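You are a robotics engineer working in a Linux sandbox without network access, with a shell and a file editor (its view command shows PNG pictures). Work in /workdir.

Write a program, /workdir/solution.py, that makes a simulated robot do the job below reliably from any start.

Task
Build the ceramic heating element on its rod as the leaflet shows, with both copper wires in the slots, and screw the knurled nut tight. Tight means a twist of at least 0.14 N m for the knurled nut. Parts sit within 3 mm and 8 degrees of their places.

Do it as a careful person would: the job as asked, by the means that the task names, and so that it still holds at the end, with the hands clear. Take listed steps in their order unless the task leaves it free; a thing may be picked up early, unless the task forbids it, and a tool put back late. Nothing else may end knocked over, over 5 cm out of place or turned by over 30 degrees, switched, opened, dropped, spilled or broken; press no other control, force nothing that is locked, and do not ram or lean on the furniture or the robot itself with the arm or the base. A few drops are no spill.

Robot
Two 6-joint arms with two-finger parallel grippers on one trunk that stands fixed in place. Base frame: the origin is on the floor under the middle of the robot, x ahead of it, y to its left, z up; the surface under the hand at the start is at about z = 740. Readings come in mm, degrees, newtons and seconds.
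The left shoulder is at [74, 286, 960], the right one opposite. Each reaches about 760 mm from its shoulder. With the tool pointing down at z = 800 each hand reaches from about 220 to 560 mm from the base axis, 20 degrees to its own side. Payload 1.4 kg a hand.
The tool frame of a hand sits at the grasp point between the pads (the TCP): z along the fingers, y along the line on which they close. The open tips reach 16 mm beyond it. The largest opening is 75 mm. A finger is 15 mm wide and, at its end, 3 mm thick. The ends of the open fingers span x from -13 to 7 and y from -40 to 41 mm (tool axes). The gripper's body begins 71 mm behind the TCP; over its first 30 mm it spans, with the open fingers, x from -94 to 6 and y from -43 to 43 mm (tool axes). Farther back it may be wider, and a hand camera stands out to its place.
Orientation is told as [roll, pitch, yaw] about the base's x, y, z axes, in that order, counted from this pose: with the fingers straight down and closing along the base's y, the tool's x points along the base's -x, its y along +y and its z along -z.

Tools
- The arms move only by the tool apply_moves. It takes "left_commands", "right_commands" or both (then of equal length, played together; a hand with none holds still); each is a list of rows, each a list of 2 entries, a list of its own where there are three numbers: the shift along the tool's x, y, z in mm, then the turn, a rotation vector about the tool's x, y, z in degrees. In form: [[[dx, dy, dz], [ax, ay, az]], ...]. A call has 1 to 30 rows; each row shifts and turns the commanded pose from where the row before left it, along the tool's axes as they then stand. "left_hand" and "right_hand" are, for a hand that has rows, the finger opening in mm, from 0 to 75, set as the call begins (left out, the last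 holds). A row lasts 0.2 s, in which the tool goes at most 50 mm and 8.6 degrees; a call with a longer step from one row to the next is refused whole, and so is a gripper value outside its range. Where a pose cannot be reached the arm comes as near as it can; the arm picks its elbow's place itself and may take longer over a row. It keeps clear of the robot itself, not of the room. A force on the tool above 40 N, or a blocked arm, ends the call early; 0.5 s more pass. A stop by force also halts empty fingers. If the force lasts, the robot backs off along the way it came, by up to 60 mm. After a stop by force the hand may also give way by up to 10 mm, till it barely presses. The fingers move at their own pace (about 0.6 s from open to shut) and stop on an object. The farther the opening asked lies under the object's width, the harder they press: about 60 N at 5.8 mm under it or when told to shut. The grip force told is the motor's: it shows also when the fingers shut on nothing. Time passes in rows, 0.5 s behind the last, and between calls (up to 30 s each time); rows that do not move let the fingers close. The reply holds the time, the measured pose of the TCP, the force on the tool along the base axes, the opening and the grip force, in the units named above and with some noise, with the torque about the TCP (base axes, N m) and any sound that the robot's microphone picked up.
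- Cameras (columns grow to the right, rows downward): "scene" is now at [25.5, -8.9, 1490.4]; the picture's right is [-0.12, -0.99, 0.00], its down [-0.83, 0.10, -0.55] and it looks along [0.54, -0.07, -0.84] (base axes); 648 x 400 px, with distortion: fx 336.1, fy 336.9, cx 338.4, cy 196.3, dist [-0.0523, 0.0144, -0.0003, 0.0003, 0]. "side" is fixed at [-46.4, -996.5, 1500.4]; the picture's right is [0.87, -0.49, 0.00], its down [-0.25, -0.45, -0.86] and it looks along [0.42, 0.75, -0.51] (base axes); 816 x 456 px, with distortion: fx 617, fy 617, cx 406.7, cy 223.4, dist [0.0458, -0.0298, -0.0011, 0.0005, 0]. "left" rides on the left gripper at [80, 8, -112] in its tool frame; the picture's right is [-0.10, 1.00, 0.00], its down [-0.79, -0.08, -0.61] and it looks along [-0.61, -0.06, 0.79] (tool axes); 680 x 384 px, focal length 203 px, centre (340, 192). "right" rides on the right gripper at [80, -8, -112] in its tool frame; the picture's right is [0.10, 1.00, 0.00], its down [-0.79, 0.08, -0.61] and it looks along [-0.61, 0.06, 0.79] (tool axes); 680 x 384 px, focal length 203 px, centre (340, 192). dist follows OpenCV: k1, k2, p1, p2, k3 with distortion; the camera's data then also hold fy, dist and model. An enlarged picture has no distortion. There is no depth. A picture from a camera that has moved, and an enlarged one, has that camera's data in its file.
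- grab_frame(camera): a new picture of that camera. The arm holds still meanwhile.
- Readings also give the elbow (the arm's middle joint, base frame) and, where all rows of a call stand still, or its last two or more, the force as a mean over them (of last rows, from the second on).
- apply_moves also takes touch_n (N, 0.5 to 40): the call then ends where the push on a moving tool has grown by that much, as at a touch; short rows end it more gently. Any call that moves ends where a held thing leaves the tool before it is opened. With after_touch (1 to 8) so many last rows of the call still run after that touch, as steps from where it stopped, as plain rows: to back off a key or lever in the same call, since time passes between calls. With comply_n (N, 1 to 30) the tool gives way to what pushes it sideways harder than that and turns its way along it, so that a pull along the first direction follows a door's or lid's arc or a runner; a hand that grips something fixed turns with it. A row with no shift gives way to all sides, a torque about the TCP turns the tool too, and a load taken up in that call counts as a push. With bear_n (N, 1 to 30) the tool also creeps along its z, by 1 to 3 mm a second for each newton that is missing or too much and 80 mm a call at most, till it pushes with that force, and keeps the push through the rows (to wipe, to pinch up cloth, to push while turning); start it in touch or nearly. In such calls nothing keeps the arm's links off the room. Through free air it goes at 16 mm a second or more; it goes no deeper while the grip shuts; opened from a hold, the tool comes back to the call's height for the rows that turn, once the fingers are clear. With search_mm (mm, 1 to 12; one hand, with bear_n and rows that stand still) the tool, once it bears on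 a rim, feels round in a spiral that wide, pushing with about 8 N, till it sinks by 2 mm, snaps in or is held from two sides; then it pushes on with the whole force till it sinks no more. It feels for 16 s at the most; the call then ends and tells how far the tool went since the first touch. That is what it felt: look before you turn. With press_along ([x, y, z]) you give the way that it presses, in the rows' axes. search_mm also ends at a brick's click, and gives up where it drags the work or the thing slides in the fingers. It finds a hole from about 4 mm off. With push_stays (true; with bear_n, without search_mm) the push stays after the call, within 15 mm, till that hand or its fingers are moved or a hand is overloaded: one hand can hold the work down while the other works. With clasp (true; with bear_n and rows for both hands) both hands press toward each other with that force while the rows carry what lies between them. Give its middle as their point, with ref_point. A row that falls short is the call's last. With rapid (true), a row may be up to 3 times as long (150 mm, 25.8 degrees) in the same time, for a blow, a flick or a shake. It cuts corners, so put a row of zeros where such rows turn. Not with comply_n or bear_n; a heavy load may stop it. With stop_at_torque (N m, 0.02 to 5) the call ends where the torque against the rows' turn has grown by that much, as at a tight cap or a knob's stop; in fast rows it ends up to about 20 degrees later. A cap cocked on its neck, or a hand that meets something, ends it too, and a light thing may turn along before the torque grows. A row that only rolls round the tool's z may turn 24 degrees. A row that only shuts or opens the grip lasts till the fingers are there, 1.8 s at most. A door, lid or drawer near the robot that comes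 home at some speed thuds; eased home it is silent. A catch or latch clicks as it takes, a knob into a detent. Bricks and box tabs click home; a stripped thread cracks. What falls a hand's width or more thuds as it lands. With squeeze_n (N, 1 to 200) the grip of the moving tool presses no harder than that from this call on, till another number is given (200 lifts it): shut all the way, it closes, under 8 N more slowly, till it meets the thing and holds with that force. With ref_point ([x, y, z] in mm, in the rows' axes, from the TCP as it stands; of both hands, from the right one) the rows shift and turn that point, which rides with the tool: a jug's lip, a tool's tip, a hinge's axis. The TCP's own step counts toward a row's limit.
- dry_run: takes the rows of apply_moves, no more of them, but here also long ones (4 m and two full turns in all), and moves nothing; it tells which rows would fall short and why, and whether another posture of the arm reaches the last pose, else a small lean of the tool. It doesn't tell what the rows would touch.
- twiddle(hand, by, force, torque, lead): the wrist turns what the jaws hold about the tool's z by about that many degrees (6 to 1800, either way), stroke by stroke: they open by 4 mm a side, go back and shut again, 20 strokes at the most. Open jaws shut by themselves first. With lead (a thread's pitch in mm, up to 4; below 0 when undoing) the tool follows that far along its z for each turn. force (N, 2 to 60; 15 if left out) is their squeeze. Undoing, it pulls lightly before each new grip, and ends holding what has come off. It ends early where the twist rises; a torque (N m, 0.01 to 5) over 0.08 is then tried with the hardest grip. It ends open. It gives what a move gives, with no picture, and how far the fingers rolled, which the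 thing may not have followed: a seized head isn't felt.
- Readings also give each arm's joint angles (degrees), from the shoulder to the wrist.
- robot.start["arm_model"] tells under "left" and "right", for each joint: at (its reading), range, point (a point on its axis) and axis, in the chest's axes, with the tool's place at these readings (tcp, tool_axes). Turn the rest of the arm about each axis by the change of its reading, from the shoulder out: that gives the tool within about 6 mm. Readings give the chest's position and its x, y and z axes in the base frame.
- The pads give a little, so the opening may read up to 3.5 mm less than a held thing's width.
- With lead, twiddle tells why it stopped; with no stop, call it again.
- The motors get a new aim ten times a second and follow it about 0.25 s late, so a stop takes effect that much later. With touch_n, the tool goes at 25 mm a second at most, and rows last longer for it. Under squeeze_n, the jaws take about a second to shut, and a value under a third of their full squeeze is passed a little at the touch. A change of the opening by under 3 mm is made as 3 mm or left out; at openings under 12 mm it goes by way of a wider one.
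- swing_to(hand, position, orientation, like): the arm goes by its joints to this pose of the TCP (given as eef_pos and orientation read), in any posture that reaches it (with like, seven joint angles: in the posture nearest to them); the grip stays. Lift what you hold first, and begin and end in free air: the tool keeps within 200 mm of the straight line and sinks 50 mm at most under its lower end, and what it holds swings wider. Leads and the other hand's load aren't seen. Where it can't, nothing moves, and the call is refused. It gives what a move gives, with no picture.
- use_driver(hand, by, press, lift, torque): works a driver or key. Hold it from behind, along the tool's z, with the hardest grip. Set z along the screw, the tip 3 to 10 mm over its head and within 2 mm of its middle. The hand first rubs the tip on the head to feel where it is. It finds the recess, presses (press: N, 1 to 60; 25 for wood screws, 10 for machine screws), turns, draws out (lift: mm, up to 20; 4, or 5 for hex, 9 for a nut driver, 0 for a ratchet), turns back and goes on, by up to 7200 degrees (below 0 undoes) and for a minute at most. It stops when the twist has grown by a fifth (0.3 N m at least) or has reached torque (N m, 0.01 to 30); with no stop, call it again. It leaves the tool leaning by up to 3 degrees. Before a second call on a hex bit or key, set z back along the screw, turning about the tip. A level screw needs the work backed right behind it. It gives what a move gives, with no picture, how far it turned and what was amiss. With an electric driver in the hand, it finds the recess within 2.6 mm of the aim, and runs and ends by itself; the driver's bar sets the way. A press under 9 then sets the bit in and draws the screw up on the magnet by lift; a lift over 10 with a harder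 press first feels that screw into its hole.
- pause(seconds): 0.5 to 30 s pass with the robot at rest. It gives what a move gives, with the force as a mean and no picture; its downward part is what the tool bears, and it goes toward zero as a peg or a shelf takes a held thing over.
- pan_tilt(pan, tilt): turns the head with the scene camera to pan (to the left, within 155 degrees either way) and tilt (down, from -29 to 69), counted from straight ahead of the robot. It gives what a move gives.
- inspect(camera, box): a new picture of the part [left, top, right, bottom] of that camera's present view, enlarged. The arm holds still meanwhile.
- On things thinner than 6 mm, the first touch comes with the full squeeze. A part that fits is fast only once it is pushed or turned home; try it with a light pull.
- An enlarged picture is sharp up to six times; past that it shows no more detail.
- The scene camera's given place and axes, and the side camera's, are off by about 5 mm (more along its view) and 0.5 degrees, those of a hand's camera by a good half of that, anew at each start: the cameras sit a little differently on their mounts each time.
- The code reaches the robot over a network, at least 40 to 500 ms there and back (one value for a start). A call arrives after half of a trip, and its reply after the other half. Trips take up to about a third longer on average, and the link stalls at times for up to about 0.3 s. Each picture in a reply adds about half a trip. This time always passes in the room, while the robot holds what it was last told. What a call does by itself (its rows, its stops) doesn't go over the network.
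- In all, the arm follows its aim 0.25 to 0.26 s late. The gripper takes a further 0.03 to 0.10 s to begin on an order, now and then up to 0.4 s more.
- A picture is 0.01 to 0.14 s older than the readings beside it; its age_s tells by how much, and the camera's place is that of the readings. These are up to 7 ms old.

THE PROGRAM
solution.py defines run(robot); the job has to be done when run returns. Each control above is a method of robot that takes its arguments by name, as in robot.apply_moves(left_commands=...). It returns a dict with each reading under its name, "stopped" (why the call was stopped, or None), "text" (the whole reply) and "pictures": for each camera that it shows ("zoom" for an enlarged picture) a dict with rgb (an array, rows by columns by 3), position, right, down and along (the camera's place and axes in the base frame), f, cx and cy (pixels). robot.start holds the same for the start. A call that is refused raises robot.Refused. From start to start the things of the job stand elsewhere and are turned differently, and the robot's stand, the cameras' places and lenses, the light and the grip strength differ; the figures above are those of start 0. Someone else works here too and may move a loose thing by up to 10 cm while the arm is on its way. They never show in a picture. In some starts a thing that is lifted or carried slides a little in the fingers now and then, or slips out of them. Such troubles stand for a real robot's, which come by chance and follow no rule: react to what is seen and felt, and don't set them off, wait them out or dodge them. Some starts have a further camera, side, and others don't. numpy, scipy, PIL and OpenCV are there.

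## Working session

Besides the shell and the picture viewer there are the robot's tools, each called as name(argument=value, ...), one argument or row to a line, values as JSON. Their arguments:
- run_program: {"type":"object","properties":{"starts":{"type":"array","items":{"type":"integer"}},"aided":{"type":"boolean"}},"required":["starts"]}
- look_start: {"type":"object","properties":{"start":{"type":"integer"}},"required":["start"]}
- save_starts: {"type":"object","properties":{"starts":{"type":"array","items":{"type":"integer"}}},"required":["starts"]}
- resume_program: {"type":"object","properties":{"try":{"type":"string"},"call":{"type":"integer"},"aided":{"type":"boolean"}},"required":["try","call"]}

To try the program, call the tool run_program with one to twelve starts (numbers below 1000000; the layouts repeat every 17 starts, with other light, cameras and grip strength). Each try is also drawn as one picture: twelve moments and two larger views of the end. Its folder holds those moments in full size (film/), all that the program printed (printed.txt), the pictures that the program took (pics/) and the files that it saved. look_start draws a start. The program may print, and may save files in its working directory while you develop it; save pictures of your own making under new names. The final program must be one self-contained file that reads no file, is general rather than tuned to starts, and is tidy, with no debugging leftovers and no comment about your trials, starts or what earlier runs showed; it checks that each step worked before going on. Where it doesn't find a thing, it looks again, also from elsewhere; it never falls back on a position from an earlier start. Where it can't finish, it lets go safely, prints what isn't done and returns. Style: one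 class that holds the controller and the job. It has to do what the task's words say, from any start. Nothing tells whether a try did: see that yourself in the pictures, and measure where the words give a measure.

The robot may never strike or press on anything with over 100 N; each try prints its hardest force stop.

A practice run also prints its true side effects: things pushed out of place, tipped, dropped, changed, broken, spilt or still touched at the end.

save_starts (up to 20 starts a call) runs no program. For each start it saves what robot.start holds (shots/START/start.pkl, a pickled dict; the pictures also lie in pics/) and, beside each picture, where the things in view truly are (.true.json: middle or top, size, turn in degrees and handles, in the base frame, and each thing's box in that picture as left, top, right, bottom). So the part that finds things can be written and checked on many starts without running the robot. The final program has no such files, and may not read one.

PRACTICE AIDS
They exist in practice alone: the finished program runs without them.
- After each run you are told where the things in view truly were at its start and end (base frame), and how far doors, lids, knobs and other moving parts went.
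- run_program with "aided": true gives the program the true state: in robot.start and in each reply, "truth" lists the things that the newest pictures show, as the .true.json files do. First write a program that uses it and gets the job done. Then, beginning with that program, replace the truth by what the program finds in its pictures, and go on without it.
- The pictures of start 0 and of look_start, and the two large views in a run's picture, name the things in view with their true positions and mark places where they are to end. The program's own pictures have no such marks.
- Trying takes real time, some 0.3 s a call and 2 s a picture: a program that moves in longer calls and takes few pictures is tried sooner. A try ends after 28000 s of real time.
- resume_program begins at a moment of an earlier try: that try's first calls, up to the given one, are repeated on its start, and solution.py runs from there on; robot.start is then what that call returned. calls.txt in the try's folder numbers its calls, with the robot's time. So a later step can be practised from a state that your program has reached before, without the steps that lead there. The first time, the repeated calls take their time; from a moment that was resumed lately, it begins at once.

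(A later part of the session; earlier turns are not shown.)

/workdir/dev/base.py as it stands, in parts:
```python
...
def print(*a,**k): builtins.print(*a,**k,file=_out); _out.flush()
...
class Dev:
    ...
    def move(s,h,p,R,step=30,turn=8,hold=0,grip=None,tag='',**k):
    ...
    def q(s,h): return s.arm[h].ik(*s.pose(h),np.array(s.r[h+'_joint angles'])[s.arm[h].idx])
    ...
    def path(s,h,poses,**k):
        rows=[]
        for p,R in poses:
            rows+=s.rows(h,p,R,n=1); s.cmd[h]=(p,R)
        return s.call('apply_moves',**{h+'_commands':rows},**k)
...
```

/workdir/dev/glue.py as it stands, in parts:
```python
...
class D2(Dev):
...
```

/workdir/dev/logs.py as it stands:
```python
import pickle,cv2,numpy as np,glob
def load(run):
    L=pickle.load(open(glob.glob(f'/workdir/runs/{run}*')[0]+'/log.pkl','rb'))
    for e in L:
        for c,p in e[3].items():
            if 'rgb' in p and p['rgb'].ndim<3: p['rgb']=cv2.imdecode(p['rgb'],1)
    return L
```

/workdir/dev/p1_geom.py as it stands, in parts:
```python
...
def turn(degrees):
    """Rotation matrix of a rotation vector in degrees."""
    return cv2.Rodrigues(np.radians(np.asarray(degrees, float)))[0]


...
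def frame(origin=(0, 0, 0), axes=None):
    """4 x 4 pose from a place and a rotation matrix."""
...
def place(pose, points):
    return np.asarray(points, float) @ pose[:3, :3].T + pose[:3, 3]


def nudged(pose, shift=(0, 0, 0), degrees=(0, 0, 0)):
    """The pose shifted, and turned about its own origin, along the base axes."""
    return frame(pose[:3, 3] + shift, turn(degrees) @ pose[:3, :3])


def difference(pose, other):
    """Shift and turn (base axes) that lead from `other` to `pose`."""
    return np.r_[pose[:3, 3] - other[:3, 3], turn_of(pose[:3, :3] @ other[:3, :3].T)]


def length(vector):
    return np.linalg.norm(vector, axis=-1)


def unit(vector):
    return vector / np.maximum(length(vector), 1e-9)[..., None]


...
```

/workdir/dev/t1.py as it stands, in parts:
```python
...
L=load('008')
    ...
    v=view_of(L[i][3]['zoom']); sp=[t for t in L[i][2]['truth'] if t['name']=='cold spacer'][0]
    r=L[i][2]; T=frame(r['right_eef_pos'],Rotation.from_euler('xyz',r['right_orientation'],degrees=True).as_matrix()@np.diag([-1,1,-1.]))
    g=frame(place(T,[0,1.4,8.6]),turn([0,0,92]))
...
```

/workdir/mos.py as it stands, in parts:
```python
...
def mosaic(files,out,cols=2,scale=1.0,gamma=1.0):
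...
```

View /tmp/a.png

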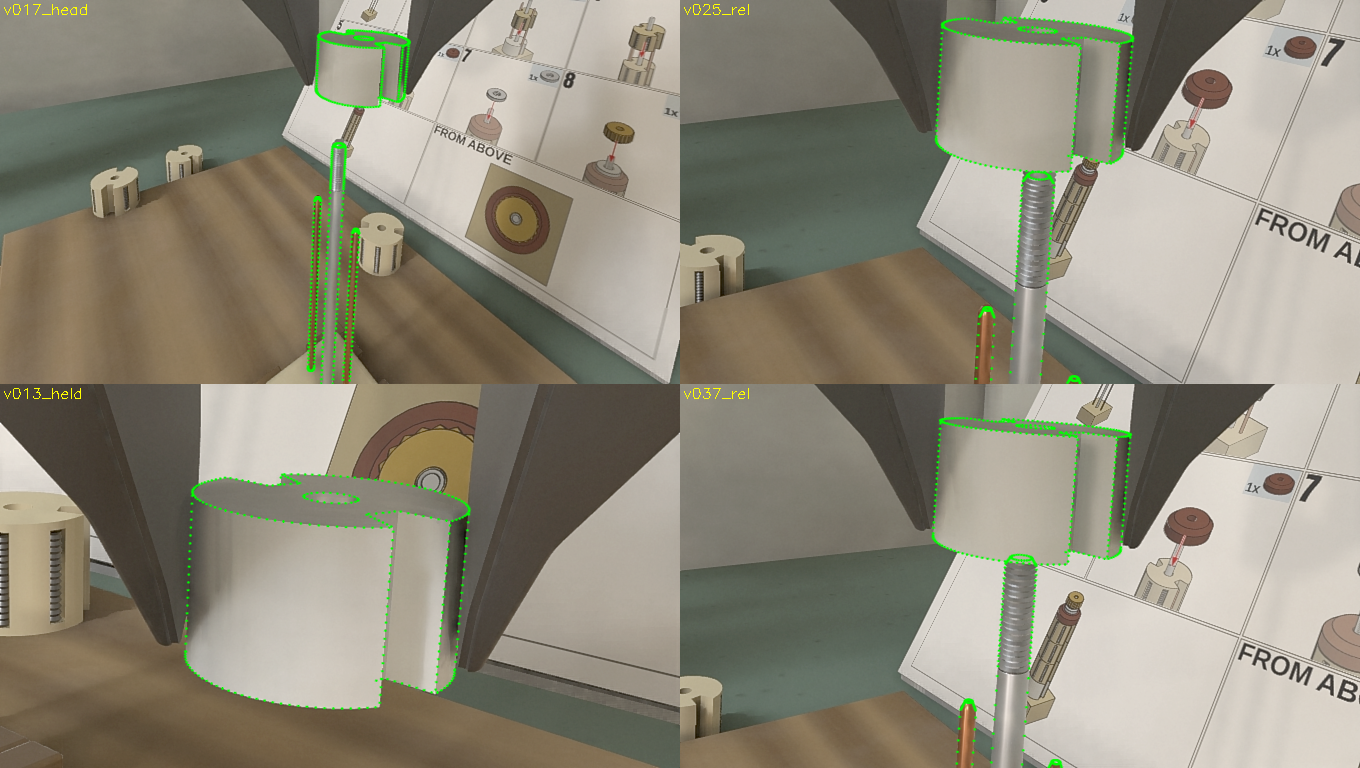

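```bash
cd /workdir && python3 - <<'E'
import re
s=open('dev/t1.py').read()
s=s.replace("r=L[i][2]; T=frame","r=[e[2] for e in L[:i] if 'right_eef_pos' in e[2]][-1]; T=frame")
open('dev/t1.py','w').write(s)
E
time python3 dev/t1.py
```

```text
15 true rel [ 6. -3. 33.]
    0.56 0.5 [ 2.57 -7.3  35.47] [-2.1   5.32  3.41  1.1  -1.41  1.47]
    0.56 0.51 [ 2.2  -7.74 34.96] [-2.08  5.3   3.85  0.35 -0.8   1.23]
    0.56 0.49 [ 3.25 -6.47 34.7 ] [-2.69  4.56  4.17  1.23 -1.5   1.22]
    0.56 0.47 [ 2.36 -7.54 34.86] [-2.21  5.14  3.96  0.4  -0.83  1.18]
16 true rel [ 6. -3. 33.]
    0.41 0.21 [ 2.75 -7.09 34.61] [-2.38  4.9   4.13  0.48 -0.89  1.4 ]
    0.4 0.21 [ 2.71 -7.11 34.6 ] [-2.37  4.9   4.13  0.43 -0.76  0.96]
    0.4 0.24 [ 2.78 -7.04 34.55] [-2.42  4.83  4.18  0.44 -0.78  0.98]
    0.39 0.2 [ 2.74 -7.09 34.56] [-2.38  4.87  4.17  0.39 -0.71  0.68]
24 true rel [ 7. 12. 10.]
    0.27 0.15 [-1.27  2.07 16.68] [ 3.63  8.44 -1.1   1.06 -0.97  2.32]
    0.27 0.15 [ 0.    3.2  14.83] [ 2.37  6.9   0.78 -0.19 -0.71  3.24]
    0.27 0.16 [ 3.22  7.67 12.7 ] [-0.73  2.63  2.68  1.09 -1.35  1.45]
    0.26 0.15 [ 0.48  3.79 14.46] [ 1.95  6.3   1.13 -0.12 -0.82  3.33]
28 true rel [ 7. 11. 11.]
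    0.29 0.16 [ 2.43  5.45 13.11] [ 0.2   2.51  2.35  1.21 -1.55  1.38]
    0.28 0.15 [ 2.24  5.29 13.17] [ 0.31  2.66  2.32  1.07 -1.39  1.04]
    0.28 0.14 [ 2.54  5.57 13.05] [ 0.1   2.4   2.41  1.25 -1.62  1.41]
    0.28 0.1 [ 1.21  3.51 13.89] [ 1.51  4.35  1.68  0.7  -1.62  3.  ]
32 true rel [ 7.  9. 11.]
    0.25 0.12 [ 0.78  2.91 13.74] [ 1.55  3.42  2.14  1.82 -1.8   1.75]
    0.25 0.16 [ 0.14  2.11 14.09] [ 1.95  3.97  1.87  0.7  -0.96  1.47]
    0.25 0.15 [-2.44 -1.01 15.98] [ 4.42  7.16  0.04  0.64 -0.69  1.32]
    0.24 0.14 [ 1.15  3.37 13.6 ] [ 1.04  2.77  2.3   1.08 -1.29  1.19]
real	0m4.180s
user	0m3.934s
sys	0m0.395s
```

```bash
cd /workdir && python3 - <<'E'
import sys; sys.path.insert(0,'dev')
from logs import *
L=load('008')
for i,e in enumerate(L[:20]):
    print(i,e[0],[(t['name'],t['centre'],t.get('size'),t['yaw'],t['tilt']) for t in e[2].get('truth',[]) if t['name'] in('cold spacer','element head')])
L=load('006')
for i,e in enumerate(L):
    if e[3]: print(i,e[0],e[1],{c:round(p['f']) for c,p in e[3].items()},[(t['name'][:7]) for t in e[2].get('truth',[])])
E
cat dev/cal.py; cat dev/e3.py
```

```text
0 apply_moves [('cold spacer', [567.0, -76.0, 763.0], [35.0, 35.0, 22.0], 77.0, 0), ('element head', [520.0, 0.0, 833.0], [48.0, 48.0, 162.0], -90.0, 0)]
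1 apply_moves [('cold spacer', [567.0, -76.0, 763.0], [35.0, 35.0, 22.0], 77.0, 0), ('element head', [520.0, 0.0, 833.0], [48.0, 48.0, 162.0], -90.0, 0)]
2 apply_moves [('cold spacer', [567.0, -76.0, 763.0], [35.0, 35.0, 22.0], 77.0, 0), ('element head', [520.0, 0.0, 833.0], [48.0, 48.0, 162.0], -90.0, 0)]
3 inspect [('cold spacer', [567.0, -76.0, 763.0], [35.0, 35.0, 22.0], 77.0, 0), ('element head', [520.0, 0.0, 833.0], [48.0, 48.0, 162.0], -90.0, 0)]
4 apply_moves [('cold spacer', [567.0, -76.0, 763.0], [35.0, 35.0, 22.0], 77.0, 0), ('element head', [520.0, 0.0, 833.0], [48.0, 48.0, 162.0], -90.0, 0)]
5 apply_moves [('cold spacer', [567.0, -76.0, 763.0], [35.0, 35.0, 22.0], 77.0, 0), ('element head', [520.0, 0.0, 833.0], [48.0, 48.0, 162.0], -90.0, 0)]
6 apply_moves [('cold spacer', [567.0, -76.0, 763.0], [35.0, 35.0, 22.0], 77.0, 0), ('element head', [520.0, 0.0, 833.0], [48.0, 48.0, 162.0], -90.0, 0)]
7 apply_moves [('cold spacer', [567.0, -76.0, 763.0], [35.0, 35.0, 22.0], 77.0, 0), ('element head', [520.0, 0.0, 833.0], [48.0, 48.0, 162.0], -90.0, 0)]
8 apply_moves [('cold spacer', [567.0, -76.0, 763.0], [35.0, 35.0, 22.0], 77.0, 0), ('element head', [520.0, 0.0, 833.0], [48.0, 48.0, 162.0], -90.0, 0)]
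9 inspect [('cold spacer', [567.0, -76.0, 763.0], [35.0, 35.0, 22.0], 77.0, 0), ('element head', [520.0, 0.0, 833.0], [48.0, 48.0, 162.0], -90.0, 0)]
10 apply_moves [('cold spacer', [566.0, -74.0, 763.0], [35.0, 35.0, 22.0], 77.0, 0), ('element head', [520.0, 0.0, 833.0], [48.0, 48.0, 162.0], -90.0, 0)]
11 apply_moves [('cold spacer', [559.0, -77.0, 805.0], [35.0, 35.0, 22.0], 75.0, 2), ('element head', [520.0, 0.0, 833.0], [48.0, 48.0, 162.0], -90.0, 0)]
12 inspect [('cold spacer', [559.0, -77.0, 805.0], [35.0, 35.0, 22.0], 75.0, 2), ('element head', [520.0, 0.0, 833.0], [48.0, 48.0, 162.0], -90.0, 0)]
13 apply_moves [('cold spacer', [563.0, -75.0, 942.0], [35.0, 35.0, 22.0], 75.0, 2), ('element head', [520.0, 0.0, 833.0], [48.0, 48.0, 162.0], -90.0, 0)]
14 apply_moves [('cold spacer', [526.0, -3.0, 947.0], [35.0, 35.0, 22.0], 87.0, 2), ('element head', [520.0, 0.0, 833.0], [48.0, 48.0, 162.0], -90.0, 0)]
15 inspect [('cold spacer', [526.0, -3.0, 947.0], [35.0, 35.0, 22.0], 87.0, 2), ('element head', [520.0, 0.0, 833.0], [48.0, 48.0, 162.0], -90.0, 0)]
16 inspect [('cold spacer', [526.0, -3.0, 947.0], [35.0, 35.0, 22.0], 87.0, 2), ('element head', [520.0, 0.0, 833.0], [48.0, 48.0, 162.0], -90.0, 0)]
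17 apply_moves [('cold spacer', [528.0, 5.0, 933.0], [35.0, 35.0, 22.0], 90.0, 1), ('element head', [520.0, 0.0, 833.0], [48.0, 48.0, 162.0], -90.0, 0)]
18 apply_moves [('cold spacer', [530.0, 15.0, 925.0], [35.0, 35.0, 22.0], 92.0, 1), ('element head', [520.0, 0.0, 833.0], [48.0, 48.0, 162.0], -90.0, 0)]
19 apply_moves [('cold spacer', [530.0, 16.0, 925.0], [35.0, 35.0, 22.0], 92.0, 2), ('element head', [520.0, 0.0, 833.0], [48.0, 48.0, 162.0], -90.0, 0)]
2 inspect {'camera': 'right', 'box': [260.87973474835667, 72.99334346289398, 430.87973474835667, 168.99334346289396]} {'zoom': 810} []
4 inspect {'camera': 'right', 'box': [259.84705288687144, 98.24846433502452, 429.84705288687144, 194.24846433502452]} {'zoom': 810} []
6 inspect {'camera': 'right', 'box': [261.9056653771937, 86.15534031668514, 431.9056653771937, 182.15534031668514]} {'zoom': 810} []
9 inspect {'camera': 'right', 'box': [285.0135118435488, 83.52278210857136, 421.0135118435488, 160.32278210857135]} {'zoom': 1013} []
11 inspect {'camera': 'right', 'box': [274.34011122450755, 112.48919037427424, 410.34011122450755, 189.28919037427426]} {'zoom': 1013} []
13 inspect {'camera': 'right', 'box': [280.0474507742693, 93.68264947786966, 416.0474507742693, 170.48264947786967]} {'zoom': 1013} []
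16 inspect {'camera': 'right', 'box': [275.00954543604144, 92.2691527734012, 411.00954543604144, 169.0691527734012]} {'zoom': 1013} []
18 inspect {'camera': 'right', 'box': [273.6016597370668, 106.29289961912511, 409.6016597370668, 183.09289961912512]} {'zoom': 1013} []
20 inspect {'camera': 'right', 'box': [277.10322648440774, 93.42700071295738, 413.10322648440774, 170.2270007129574]} {'zoom': 1013} []
23 inspect {'camera': 'right', 'box': [260.0530377193808, 65.01410564537858, 430.0530377193808, 161.01410564537858]} {'zoom': 810} []
25 inspect {'camera': 'right', 'box': [257.16116349291997, 93.12756941807615, 427.16116349291997, 189.12756941807615]} {'zoom': 810} []
29 inspect {'camera': 'right', 'box': [137.56984262898249, 0.0, 562.5698426289825, 240.0]} {'zoom': 324} []
30 inspect {'camera': 'right', 'box': [279.290734663206, 66.32040687234073, 415.290734663206, 143.1204068723407]} {'zoom': 1013} []
31 inspect {'camera': 'right', 'box': [285.8683797989955, 0.0, 421.8683797989955, 76.8]} {'zoom': 1013} []
33 inspect {'camera': 'right', 'box': [133.83203233672998, 0.0, 558.83203233673, 240.0]} {'zoom': 324} []
34 inspect {'camera': 'right', 'box': [274.49501448899997, 81.17001326760024, 410.49501448899997, 157.97001326760022]} {'zoom': 1013} []
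35 inspect {'camera': 'right', 'box': [283.50912860189686, 0.0, 419.50912860189686, 76.8]} {'zoom': 1013} []
37 inspect {'camera': 'right', 'box': [136.5173514660766, 0.0, 561.5173514660767, 240.0]} {'zoom': 324} []
38 inspect {'camera': 'right', 'box': [276.52114875669554, 68.24102407964745, 412.52114875669554, 145.04102407964743]} {'zoom': 1013} []
39 inspect {'camera': 'right', 'box': [287.15525863207347, 0.0, 423.15525863207347, 76.8]} {'zoom': 1013} []
43 inspect {'camera': 'left', 'box': [244.92804761619675, 43.491817069051876, 414.92804761619675, 139.49181706905188]} {'zoom': 810} []
45 inspect {'camera': 'left', 'box': [248.50375303599543, 104.23776064056136, 418.50375303599543, 200.23776064056136]} {'zoom': 810} []
48 inspect {'camera': 'left', 'box': [256.76361420406124, 80.68266073572593, 426.76361420406124, 176.68266073572593]} {'zoom': 810} []
50 inspect {'camera': 'left', 'box': [254.32576929596428, 92.49381824337405, 424.3257692959643, 188.49381824337405]} {'zoom': 810} []
import sys; sys.path.insert(0,'/workdir/dev'); sys.path.insert(0,'/workdir')
from logs import *; from mos import mosaic
exec(open('/workdir/dev/p1_geom.py').read()); exec(open('/workdir/dev/vis0.py').read())
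np.set_printoptions(precision=2,suppress=True,linewidth=200)
from scipy.optimize import least_squares
L=load('006'); M=models(G)
sets=[]
yaws={(567,-76):77,(620,64):128,(467,259):63}
for i,e in enumerate(L):
    if 'zoom' not in e[3]: continue
    name,X=e[2]['target']
    if name=='head':
        if X[2]!=850: continue
        views=[view_of(L[i+k][3]['zoom']) for k in range(3)]; true=frame([520,0,914],turn([0,0,-90]))
    else:
        views=[view_of(e[3]['zoom'])]; true=frame(X,turn([0,0,yaws.get(tuple(X[:2]),0)]))
    v=views[0]; F=field(v,2.5)
    best=max((sweep(v,F,M[name],frame(v.eye+(true[:3,3]-v.eye)*k,true[:3,:3]),70) for k in (.92,.96,1,1.04,1.08)),key=lambda x:x[0])
    pose,q=refine(views[:1],M[name],best[1])
    if name=='head': pose,q=refine(views,M[name],pose,(10,6,4,3,2))
    if i!=36+1: sets.append([name,views,pose,true,i])
keys=list(G); ref=models(dict(G))
for rnd in range(6):
    M=models(G); obs=[]
    for s in sets:
        name,views,pose=s[:3]
        s[2],q=refine(views,M[name],pose,(3,2))
        for v in views:
            X,T,vis=outline(M[name],s[2],v,ref[name]); p,n=normals(v,X,T); off,w=seek(v,p,n,4 if rnd<2 else 2)
            obs.append((s,v,p+off[:,None]*n,n,w*vis))
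    def res():
        M=models(G); out=[]
        for s,v,p,n,w in obs:
            eye=place(inverse(s[2]),v.eye)
            X=place(s[2],np.vstack([edges(b,eye,r) for b,r in zip(M[s[0]],ref[s[0]])])[:,:3])
            out.append(((project(v,X)-p)*n).sum(1) if len(X)==len(p) else np.zeros(len(p)))
        return np.concatenate(out)
    r0=res(); cols=[]
    for k in keys:
        G[k]+=.01; cols.append((res()-r0)/.01); G[k]-=.01
    for s in sets:
        for j in range(6):
            p0=s[2]; x=np.zeros(6); x[j]=.01; s[2]=nudged(p0,x[:3],x[3:]); cols.append((res()-r0)/.01); s[2]=p0
    J=np.array(cols).T; w=np.concatenate([o[4] for o in obs]); x=np.zeros(J.shape[1])
    for it in range(10):
        ww=w/(1+((r0+J@x)/(1.5 if rnd<2 else .6))**2)**2
        x=-np.linalg.solve(J.T@(J*ww[:,None])+np.eye(len(x))*1.,J.T@(ww*r0))
    for k,d in zip(keys,x): G[k]+=d
    for j,s in enumerate(sets): y=x[len(keys)+6*j:][:6]; s[2]=nudged(s[2],y[:3],y[3:])
print({k:round(float(v),2) for k,v in G.items()})
M=models(G); ims=[]
for name,views,pose,true,i in sets:
    pose,q=refine(views,M[name],pose,(2,2))
    print(i,name,round(q,2),difference(pose,true))
    ims.append(draw(views[0],M[name],pose,1.3,320)) if i in (4,11,18,25,50) else 0
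    if name=='head': ims.append(draw(views[1],M[name],pose,.85)[:320,130:450]); ims.append(draw(views[2],M[name],pose,.85)[:320,130:450])
mosaic(ims,'/tmp/a.png',5)
def run(robot):
    d=Dev(robot); h='right'
    d.move(h,[400,-250,950],tool(20,20))
    def shots(name,X,yaw,z=4,ls=((20,70),(45,40))):
        for lean,up in ls:
            d.move(h,np.array(X)+[0,0,up],tool(yaw,lean))
            d.zoom(h,X,z); d.log[-1][2]['target']=(name,X)
        d.move(h,np.array(X)+[0,0,90],tool(yaw,30))
    shots('disc',[550,-210,767],10,ls=((20,60),(45,35),(58,30)))
    shots('washer',[460,-110,763],40,5,ls=((20,50),(45,30),(58,28)))
    shots('nut',[505,-90,759],40,5,ls=((20,50),(45,35),(58,35)))
    shots('spacer',[567,-76,763],30)
    d.move(h,[480,-80,960],tool(30,35))
    for yaw in (-10,30,70):
        d.move(h,[520,0,950],tool(yaw,42))
        for X,z in (([520,0,850],1.6),([520,0,895],5),([520,0,780],5)):
            d.zoom(h,X,z); d.log[-1][2]['target']=('head',X)
    d.move(h,[300,-400,980],tool(0,10))
    h='left'
    d.move(h,[450,250,900],tool(-20,20))
    shots('bobbin',[620,64,766],-25,ls=((30,70),(45,40)))
    shots('bobbin',[467,259,766],-5)
    d.save()
```

```bash
cd /workdir && cat > dev/t2.py <<'E'
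import sys; sys.path.insert(0,'/workdir/dev'); sys.path.insert(0,'/workdir')
from logs import *; from mos import mosaic
exec(open('/workdir/dev/p1_geom.py').read()); exec(open('/workdir/dev/vis0.py').read())
exec(open('/workdir/dev/glue.py').read().split('class D2')[0])
np.set_printoptions(precision=2,suppress=True,linewidth=200)
L=load('006')
ims=[]
for i in (29,30,31,33,34,35):
    ims.append((255*(L[i][3]['zoom']['rgb'][::-1,::-1,::-1]/255.)**.7).astype(np.uint8))
mosaic([ims[k] for k in (0,3,1,4,2,5)],'/tmp/a.png',2)
E
python3 dev/t2.py
```

```text
(no output)
```

View /tmp/a.png

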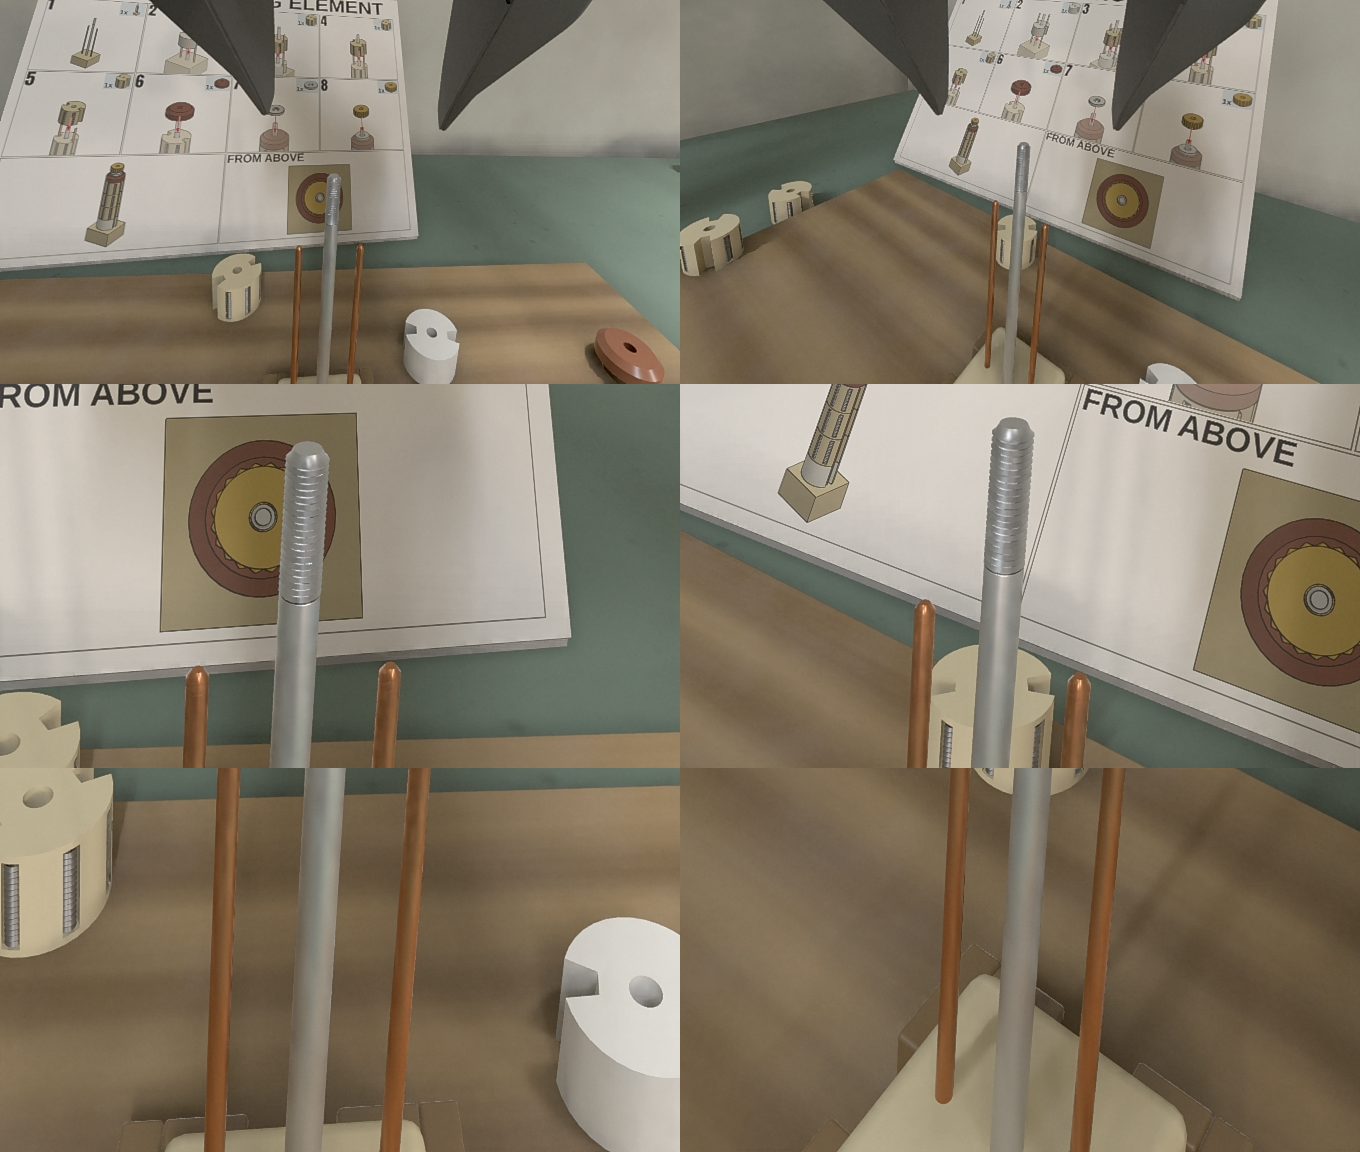

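```bash
cd /workdir && python3 - <<'E'
import pickle,numpy as np
s=pickle.load(open('shots/5/start.pkl','rb'))
print(s.keys())
for k,v in s['arm_model']['right'].items(): print(k,v)
print(s['chest position'],s['chest axes'])
import json,glob
print(open(glob.glob('shots/0/*scene.true.json')[0] if glob.glob('shots/0/*scene.true.json') else glob.glob('shots/0/pics/*scene.true.json')[0]).read()[:2500])
E
cat dev/kin.py; cat runs/008_start5/printed.txt | tail -20; head -5 runs/008_start5/calls.txt
```

```text
dict_keys(['stopped', 'text', 't', 'left_eef_pos', 'left_orientation', 'left_force', 'left_moment', 'left_finger_gap', 'left_finger_force', 'left_joint angles', 'left_elbow', 'right_eef_pos', 'right_orientation', 'right_force', 'right_moment', 'right_finger_gap', 'right_finger_force', 'right_joint angles', 'right_elbow', 'chest position', 'chest axes', 'head pan, tilt', 'pictures', 'arm_model'])
at [-34.38, 4.99, 0.0, 88.82, 85.67, 90.74, -34.29]
range [[-148.0, 173.0], [-88.0, 118.0], [0.0, 0.0], [2.0, 175.0], [-88.0, 88.0], [2.0, 178.0], [-118.0, 118.0]]
point [[60.0, -300.0, -40.9], [76.5, -311.3, 0.0], [76.5, -311.3, 0.0], [95.5, -324.2, 263.0], [300.5, -464.5, 306.6], [333.7, -487.2, 232.9], [301.1, -465.5, 197.3]]
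axis [[0.0, 0.0, 1.0], [0.5646, 0.8254, 0.0], [0.0, 0.0, 0.0], [0.5646, 0.8254, 0.0], [0.5646, 0.8254, 0.0], [-0.8253, 0.5646, -0.009], [0.0001, -0.0158, -0.9999]]
slides [False, False, False, False, False, False, False]
tcp [257.1, -467.5, 66.3]
tool_axes [[-1.0, 0.0016, -0.0002], [0.0016, 0.9999, -0.0158], [0.0001, -0.0158, -0.9999]]
[-0.1, -0.1, 960.0] [[1.0, -0.0004, 0.0], [0.0004, 1.0, 0.0], [0.0, 0.0, 1.0]]
{"time_s": 0.0, "things": [{"name": "cold spacer", "centre": [382.0, 55.0, 760.0], "size": [35.0, 35.0, 22.0], "yaw": 141.0, "tilt": 38, "foot_top_z": [736.0, 783.0], "box": [288, 233, 303, 250]}, {"name": "wound bobbin", "centre": [493.0, 160.0, 766.0], "size": [35.0, 35.0, 28.0], "yaw": -31.0, "tilt": 0, "foot_top_z": [752.0, 780.0]}, {"name": "wound bobbin", "centre": [571.0, -28.0, 766.0], "size": [35.0, 35.0, 28.0], "yaw": 73.0, "tilt": 0, "foot_top_z": [752.0, 780.0], "box": [325, 165, 330, 181]}, {"name": "wound bobbin", "centre": [686.0, -137.0, 757.0], "size": [35.0, 35.0, 28.0], "yaw": -87.0, "tilt": 90, "foot_top_z": [734.0, 781.0], "box": [351, 132, 365, 148]}, {"name": "end disc", "centre": [550.0, -310.0, 767.0], "size": [35.0, 35.0, 12.0], "yaw": -90.0, "tilt": 0, "foot_top_z": [761.0, 773.0]}, {"name": "thick washer", "centre": [460.0, -210.0, 763.0], "size": [20.0, 20.0, 4.0], "yaw": -90.0, "tilt": 0, "foot_top_z": [761.0, 765.0], "box": [395, 199, 403, 207]}, {"name": "knurled nut", "centre": [396.0, -57.0, 759.0], "size": [24.0, 24.0, 14.0], "yaw": -78.0, "tilt": 0, "foot_top_z": [752.0, 766.0], "box": [337, 226, 347, 237]}, {"name": "element head", "centre": [520.0, -100.0, 833.0], "size": [48.0, 48.0, 162.0], "yaw": -90.0, "tilt": 0, "foot_top_z": [752.0, 914.0], "box": [343, 149, 363, 197]}, {"name": "element kit board", "centre": [520.0, -100.0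, 754.0], "size": [540.0, 260.0, 28.0], "yaw": -90.0, "tilt": 0, "foot_top_z": [740.0, 768.0], "box": [248, 148, 466, 246]}, {"name": "blue t-shirt", "centre": [472.0, -548.0, 784.0], "corners": [[407.0, -695.0, 747.0], [556.0, -648.0, 742.0], [535.0, -472.0, 801.0], [382.0, -476.0, 743.0]], "top_z": 884.0, "own_corners": [[378.0, -556.0, 743.0], [482.0, -529.0, 742.0], [391.0, -676.0, 752.0], [403.0, -488.0, 741.0]], "lies_open": 0.12, "neck": [582.0, -579.0, 744.0], "box": [482, 137, 581, 224]}]}
import numpy as np, pickle
from scipy.spatial.transform import Rotation as Rot
from scipy.optimize import least_squares
R0=np.diag([-1.,1,-1])
def rv(v): return Rot.from_rotvec(np.radians(v)).as_matrix()
class Arm:
    def __init__(s,m,chest):
        s.idx=[0,1,3,4,5,6]
        s.at=np.array(m['at'])[s.idx]; s.rng=np.array(m['range'])[s.idx]
        s.pt=np.array(m['point'])[s.idx]+chest; s.ax=np.array(m['axis'])[s.idx]
        s.ax/=np.linalg.norm(s.ax,axis=1)[:,None]
        s.tcp=np.array(m['tcp'])+chest; s.R=np.array(m['tool_axes']).T
    def fk(s,q):
        R=np.eye(3);t=np.zeros(3)
        for i in range(6):
            Ri=rv(s.ax[i]*(q[i]-s.at[i]))
            t=t+R@(s.pt[i]-Ri@s.pt[i]); R=R@Ri
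        return R@s.tcp+t,R@s.R
    def ik(s,p,R,q0=None):
        def f(q):
            a,B=s.fk(q); return np.r_[a-p,200*Rot.from_matrix(B@R.T).as_rotvec()]
        rng=s.rng.copy(); rng[2,0]=16
        q0=np.array([s.at[0],40,80,40,90,0]) if q0 is None else q0
        r=least_squares(f,np.clip(q0,rng[:,0]+.1,rng[:,1]-.1),bounds=(rng[:,0],rng[:,1]))
        return r.x,np.linalg.norm(r.fun)
def tool(yaw,lean): return rv([0,0,yaw])@rv([0,-lean,0])@R0
def arms(s=0):
    d=pickle.load(open(f'/workdir/shots/{s}/start.pkl','rb'))
    return {h:Arm(d['arm_model'][h],np.array(d['chest position'])) for h in ('left','right')}
if __name__=='__main__':
    A=arms(0)
    for s in (1,3,5):
        d=pickle.load(open(f'/workdir/shots/{s}/start.pkl','rb'))
        for h in A: print(A[h].fk(np.array(d[h+'_joint angles'])[A[h].idx])[0].round(1),d[h+'_eef_pos'])
    a=A['right']
    for P in ([520,0,915],[520,-50,915],[520,-100,915],[520,0,950]):
      print(P)
      for lean in (-60,-45,-30,-15,0,10,20,30,35,45,60,90):
        s=''
        for yaw in range(-150,211,10):
            q,e=a.ik(np.array(P),tool(yaw,lean),np.array([33,40,60,50,90,np.clip(33-yaw,-110,110)]))
            s+='#' if e<0.5 and q[2]>35 else '+' if e<.5 else '.'
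        print(f'{lean:4d}',s)
1 3.1 s apply_moves
2 5.4 s apply_moves
3 6.7 s apply_moves
4 7.1 s inspect
5 8.8 s apply_moves
```

```bash
cd /workdir && python3 - <<'E'
import sys; sys.path.insert(0,'dev')
from logs import *
import json,glob
for n in range(17):
    T={}
    for f in glob.glob(f'shots/{n}/**/*.true.json',recursive=True):
        j=json.load(open(f)); j=j if isinstance(j,list) else j.get('things',j)
        for t in j: T[(t['name'],tuple(t['centre']))]=t
    print(n,'|'.join(f"{k[0].split()[-1][:3]} {int(k[1][0])},{int(k[1][1])},{int(k[1][2])} y{int(t['yaw'])}"+(f" t{t['tilt']}" if t['tilt'] else '') for k,t in sorted(T.items()) if k[0].split()[-1] in('spacer','bobbin','nut','head')))
E
```

```text
0 spa 382,55,760 y141 t38|hea 520,-100,833 y-90|nut 396,-57,759 y-78|bob 493,160,766 y-31|bob 571,-28,766 y73|bob 686,-137,757 y-87 t90
1 spa 503,117,763 y6|hea 520,0,833 y-90|nut 509,-163,759 y-168|bob 411,176,766 y101|bob 479,189,766 y7|bob 569,-74,766 y-65
2 spa 513,13,763 y-66|hea 520,-100,833 y-90|nut 394,-264,759 y111|bob 471,128,766 y112|bob 608,-222,766 y89|bob 625,-94,766 y67
3 spa 624,-198,763 y-177|nut 372,-66,747 y1|bob 408,180,766 y-130|bob 472,154,766 y71|bob 525,188,766 y-2
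4 spa 569,-308,751 y-11|hea 520,0,833 y-90|nut 370,-33,747 y41|bob 461,229,766 y-165|bob 573,-81,766 y169|bob 584,214,766 y56
5 spa 567,-76,763 y77|nut 505,-90,759 y41|bob 467,259,766 y63|bob 535,290,754 y109|bob 620,64,766 y128
6 spa 409,85,763 y91|hea 520,0,833 y-90|nut 420,-261,759 y51|bob 391,189,766 y-62|bob 511,291,754 y76|bob 597,18,766 y17
7 spa 630,21,763 y-130|hea 520,0,833 y-90|nut 402,-158,759 y49|bob 430,197,766 y-140|bob 539,85,766 y-39|bob 638,-77,766 y67
8 spa 631,189,763 y15|nut 400,37,759 y-75|bob 447,208,766 y-11|bob 540,125,766 y151|bob 552,241,766 y51
9 spa 415,204,763 y168|hea 520,50,833 y-90|nut 466,-231,749 y-84 t32|bob 401,139,766 y95|bob 622,-62,766 y75|bob 639,39,766 y137
10 spa 493,83,763 y-6|hea 520,0,833 y-90|nut 436,20,759 y94|bob 485,183,766 y21|bob 515,283,761 y55 t28|bob 619,214,766 y-43
11 spa 567,-207,763 y-16|hea 520,-50,833 y-90|nut 391,-80,759 y-35|bob 376,120,761 y-122 t28|bob 453,157,766 y130|bob 634,117,766 y152
12 spa 612,-145,763 y-179|hea 520,100,833 y-90|nut 445,-136,759 y-7|bob 414,196,766 y95|bob 510,410,754 y21|bob 523,342,766 y-173
13 spa 539,53,763 y151|hea 520,-50,833 y-90|nut 505,-177,759 y180|bob 415,189,766 y-143|bob 508,248,754 y-55|bob 639,-60,766 y45
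14 spa 582,95,763 y87|hea 520,0,833 y-90|nut 361,-113,747 y-15|bob 465,260,766 y-172|bob 560,293,754 y68|bob 632,46,766 y94
15 spa 635,111,763 y38|hea 520,50,833 y-90|nut 425,-3,759 y-110|bob 474,232,766 y-26|bob 477,336,760 y-81 t24|bob 627,-75,766 y78
16 spa 659,27,759 y-62 t35|nut 496,-330,752 y-4 t62|bob 399,154,766 y72|bob 468,249,754 y-129|bob 554,206,766 y-111
```

```bash
cd /workdir && cat > dev/p2_arm.py <<'E'


def tool_axes(yaw, lean):
    """Axes of a tool that points down, leaned forward along the heading `yaw`."""
    return turn([0, 0, yaw]) @ turn([0, -lean, 0]) @ np.diag([-1.0, 1.0, -1.0])


def between(start, end, count):
    """`count` evenly spaced poses that lead from `start` to `end`."""
    step = difference(end, start) / count
    return [nudged(start, step[:3] * i, step[3:] * i) for i in range(1, count + 1)]


# ---------------------------------------------------------------- arms

def arm_of(model, chest):
    """Kinematic data, in the base frame, of the joints that can move."""
    limits = np.array(model["range"], float)
    used = limits[:, 1] > limits[:, 0]
    axes = Rotation.from_matrix(np.array(model["tool_axes"]).T).as_matrix()
    return Record(used=used, limits=limits[used], rest=np.array(model["at"])[used],
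                  points=place(chest, model["point"])[used],
                  axes=unit(np.array(model["axis"])[used] @ chest[:3, :3].T),
                  tool=chest @ frame(model["tcp"], axes))


def chain(arm, joints):
    """Tool poses, joint axes and joint points for rows of joint angles."""
    joints = np.atleast_2d(joints)
    link = np.tile(np.eye(4), (len(joints), 1, 1))
    axes, points = [], []
    for axis, point, moved in zip(arm.axes, arm.points, np.radians(joints - arm.rest).T):
        axes.append(link[:, :3, :3] @ axis)
        points.append(link[:, :3, :3] @ point + link[:, :3, 3])
        step = np.tile(np.eye(4), (len(joints), 1, 1))
        step[:, :3, :3] = Rotation.from_rotvec(moved[:, None] * axis).as_matrix()
        step[:, :3, 3] = point - step[:, :3, :3] @ point
        link = link @ step
    return link @ arm.tool, np.stack(axes, 1), np.stack(points, 1)


def solve(arm, poses):
    """Joint angles for each pose, and how many degrees they stay clear of their limits.

    The clearance is negative for a pose that is out of reach.
    """
    poses = np.reshape(poses, (-1, 4, 4))
    wrist = poses[:, :3, 3] - 150 * poses[:, :3, 2] - arm.points[0]
    joints = np.tile([0.0, 25.0, 100.0, 20.0, 90.0, 0.0], (len(poses), 1))
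    joints[:, 0] = np.degrees(np.arctan2(wrist[:, 1], wrist[:, 0]))
    for _ in range(20):
        tool, axes, points = chain(arm, joints)
        twist = Rotation.from_matrix(poses[:, :3, :3] @ tool[:, :3, :3].transpose(0, 2, 1))
        error = np.hstack([poses[:, :3, 3] - tool[:, :3, 3], 200 * twist.as_rotvec()])
        if length(error).max() < 0.01:
            break
        slopes = np.dstack([np.cross(axes, tool[:, None, :3, 3] - points), 200 * axes])
        normal = slopes @ slopes.transpose(0, 2, 1) + 20 * np.eye(6)
        step = np.degrees(np.linalg.solve(normal, slopes @ error[..., None])[..., 0])
        joints += step / np.maximum(1, np.abs(step).max(1, keepdims=True) / 25)
        joints = np.clip(joints, *arm.limits.T)
    low = arm.limits[:, 0] + [0, 0, STRETCHED_ELBOW, 0, 0, 0]
    room = np.minimum(joints - low, arm.limits[:, 1] - joints).min(1)
    return joints, np.where(length(error) < 0.5, room, -99)
E
cat > dev/t3.py <<'E'
import sys,time,pickle
STRETCHED_ELBOW=25
exec(open('/workdir/dev/p1_geom.py').read()); exec(open('/workdir/dev/p2_arm.py').read())
np.set_printoptions(precision=1,suppress=True,linewidth=200)
s=pickle.load(open('shots/5/start.pkl','rb'))
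arm=arm_of(s['arm_model']['right'],frame(s['chest position'],np.array(s['chest axes']).T))
for P in ([520,100,950],[520,0,915],[520,-100,915],[520,0,790],[686,-137,757],[361,-113,747],[400,-250,760]):
  print(P,'yaw -90..150')
  for lean in (-20,0,10,20,30,40,50,60,75,90):
    t=time.time(); q,room=solve(arm,[frame(P,tool_axes(y,lean)) for y in range(-90,151,10)])
    print(f'{lean:3d}',''.join('#' if r>10 else '+' if r>0 else '-' if r>-99 else '.' for r in room),q[12],round(time.time()-t,3))
E
python3 dev/t3.py
```

```text
[520, 100, 950] yaw -90..150
-20 ......................... [39.8 76.4  2.  88.  88.4  7.7] 0.009
  0 ......................... [40.4 74.8  2.  88.  90.4  9.3] 0.008
 10 ......................... [40.8 73.9  2.  88.  91.9 10. ] 0.008
 20 ......................... [41.3 72.9  2.  84.4 93.8 10.4] 0.008
 30 ......................... [41.9 72.3  2.  75.7 95.9 10.3] 0.008
 40 ............-++.......... [42.5 60.5 26.4 53.7 98.   9.6] 0.008
 50 .........+########....... [ 43.1  44.4  61.6  24.8 100.    8.5] 0.008
 60 ........###########...... [ 43.7  37.8  79.6   3.3 101.9   7. ] 0.008
 75 .......#############..... [ 44.5  35.   97.4 -26.9 104.    3.8] 0.008
 90 ......+#############+.... [ 45.1  39.4 106.8 -56.2 105.1  -0. ] 0.007
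[520, 0, 915] yaw -90..150
-20 +.......................- [32.7 78.   2.  88.  89.4  2.3] 0.007
  0 ......................... [32.9 76.2  2.  88.  90.   2.8] 0.007
 10 ......................... [33.  75.   2.  88.  90.5  3. ] 0.007
 20 ......................... [33.2 60.2 30.1 69.6 91.1  3. ] 0.007
 30 ........+########+....... [33.4 47.7 54.3 48.  91.7  2.9] 0.007
 40 ......-############...... [33.6 37.4 76.1 26.6 92.3  2.7] 0.007
 50 ......#############+..... [33.8 30.9 92.1  7.  92.9  2.4] 0.007
 60 ......##############..... [ 34.   27.6 104.8 -12.3  93.5   2. ] 0.007
 75 .....-##############..... [ 34.3  28.3 118.7 -41.9  94.1   1.1] 0.007
 90 ......+############+..... [ 34.5  36.2 125.6 -71.8  94.5  -0. ] 0.007
[520, -100, 915] yaw -90..150
-20 #+....................##+ [24.5 76.4  3.6 88.  91.6 -5.1] 0.007
  0 +......................+. [24.  74.3  2.8 88.  90.  -6. ] 0.007
 10 ......................... [23.7 64.2 20.5 85.3 88.9 -6.2] 0.008
 20 ....++############+...... [23.3 45.8 55.3 59.1 87.7 -6.3] 0.008
 30 ....+##############+..... [22.9 34.7 76.4 39.1 86.4 -6.2] 0.008
 40 ....###############+..... [22.4 26.8 92.6 20.8 85.1 -5.8] 0.008
 50 ....################..... [ 21.9  21.4 106.3   2.6  83.8  -5.2] 0.007
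 60 ....################..... [ 21.4  18.7 117.8 -16.2  82.6  -4.3] 0.007
 75 ....###############-..... [ 20.8  20.7 130.9 -46.5  81.1  -2.4] 0.007
 90 .....+#####++#####+...... [ 20.3  30.8 137.6 -78.4  80.3  -0. ] 0.007
[520, 0, 790] yaw -90..150
-20 +#-....................++ [32.7 90.   2.  88.  89.3  2.4] 0.008
  0 ........................- [32.9 88.6  2.  88.  90.   2.9] 0.008
 10 ......................... [33.  87.8  2.  80.  90.5  3. ] 0.007
 20 ......-+#########++...... [33.2 65.2 47.7 47.1 91.1  3. ] 0.007
 30 .....-##############..... [33.4 54.1 71.8 24.2 91.7  2.9] 0.007
 40 .....+##############-.... [33.6 47.8 88.3  4.  92.3  2.7] 0.007
 50 .....###############-.... [ 33.8  44.9 100.9 -15.7  92.9   2.4] 0.007
 60 .....###############-.... [ 34.   45.2 110.3 -35.4  93.5   2. ] 0.008
 75 .....###############..... [ 34.3  51.3 118.4 -64.7  94.1   1.1] 0.008
 90 ......+#+++....++##+..... [ 34.5  62.9 118.5 -88.   94.5  -0. ] 0.008
[686, -137, 757] yaw -90..150
-20 ......................... [ 16.3  91.9   2.   88.   92.6 -10.8] 0.008
  0 ......................... [ 15.5  91.7   2.   82.1  89.6 -13.2] 0.008
 10 ......................... [ 14.9  91.7   2.   74.6  87.3 -14.2] 0.008
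 20 ......................... [ 14.2  92.1   2.   65.7  84.7 -14.7] 0.008
 30 ......................... [ 13.5  92.4   2.9  55.2  81.8 -14.4] 0.008
 40 .........++++............ [ 12.7  80.6  30.6  30.1  79.  -13.4] 0.008
 50 ......-########.......... [ 11.9  69.6  58.8   3.   76.2 -11.9] 0.008
 60 ......##########......... [ 11.1  66.8  72.8 -18.1  73.7  -9.7] 0.008
 75 .....############........ [ 10.1  69.5  83.  -46.6  70.8  -5.4] 0.008
 90 .....############........ [  9.4  78.4  82.7 -71.1  69.4  -0. ] 0.008
[361, -113, 747] yaw -90..150
-20 ######################### [31.5 63.5 68.7 67.8 89.5  1.4] 0.003
  0 +#######################+ [31.7 44.4 99.1 36.5 90.   1.6] 0.003
 10 .+######################+ [ 31.8  37.  112.1  20.9  90.3   1.7] 0.008
 20 .+#####################+. [ 32.   31.3 124.1   4.6  90.7   1.8] 0.008
 30 ..+####################-. [ 32.1  27.8 135.1 -12.9  91.1   1.8] 0.008
 40 ...###################+.. [ 32.4  27.5 144.9 -32.3  91.5   1.8] 0.008
 50 ...+#################+... [ 32.6  31.8 152.9 -54.7  92.    1.6] 0.008
 60 ....+#######++#######.... [ 32.8  42.1 158.1 -80.2  92.4   1.4] 0.008
 75 .....+##+.......+###..... [ 33.2  59.5 168.9 -88.   93.1   0.8] 0.008
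 90 ......................... [ 33.5  76.9 175.  -88.   93.6  -0.1] 0.008
[400, -250, 760] yaw -90..150
-20 #######################.. [ 13.2  58.1  76.4  64.8  95.7 -15.9] 0.008
  0 ######################+.. [ 10.8  40.3 103.1  36.6  90.  -19.2] 0.008
 10 #####################+... [  9.3  33.3 114.8  22.5  86.5 -20.5] 0.008
 20 #####################+... [  7.4  27.7 125.8   8.   82.4 -21.4] 0.008
 30 ####################+.... [  5.3  24.1 135.9  -7.6  77.9 -21.8] 0.008
 40 +###################..... [  2.8  23.2 145.  -25.   72.9 -21.5] 0.008
 50 .+#################+..... [  0.2  26.5 152.7 -45.2  67.6 -20.3] 0.008
 60 ..########+#######+...... [ -2.6  35.4 158.2 -69.1  62.1 -17.8] 0.008
 75 ...###+.......###+....... [ -6.6  55.6 163.4 -88.   54.8 -10.9] 0.008
 90 ......................... [ -9.6  69.6 175.  -88.   50.3   0.3] 0.008
```

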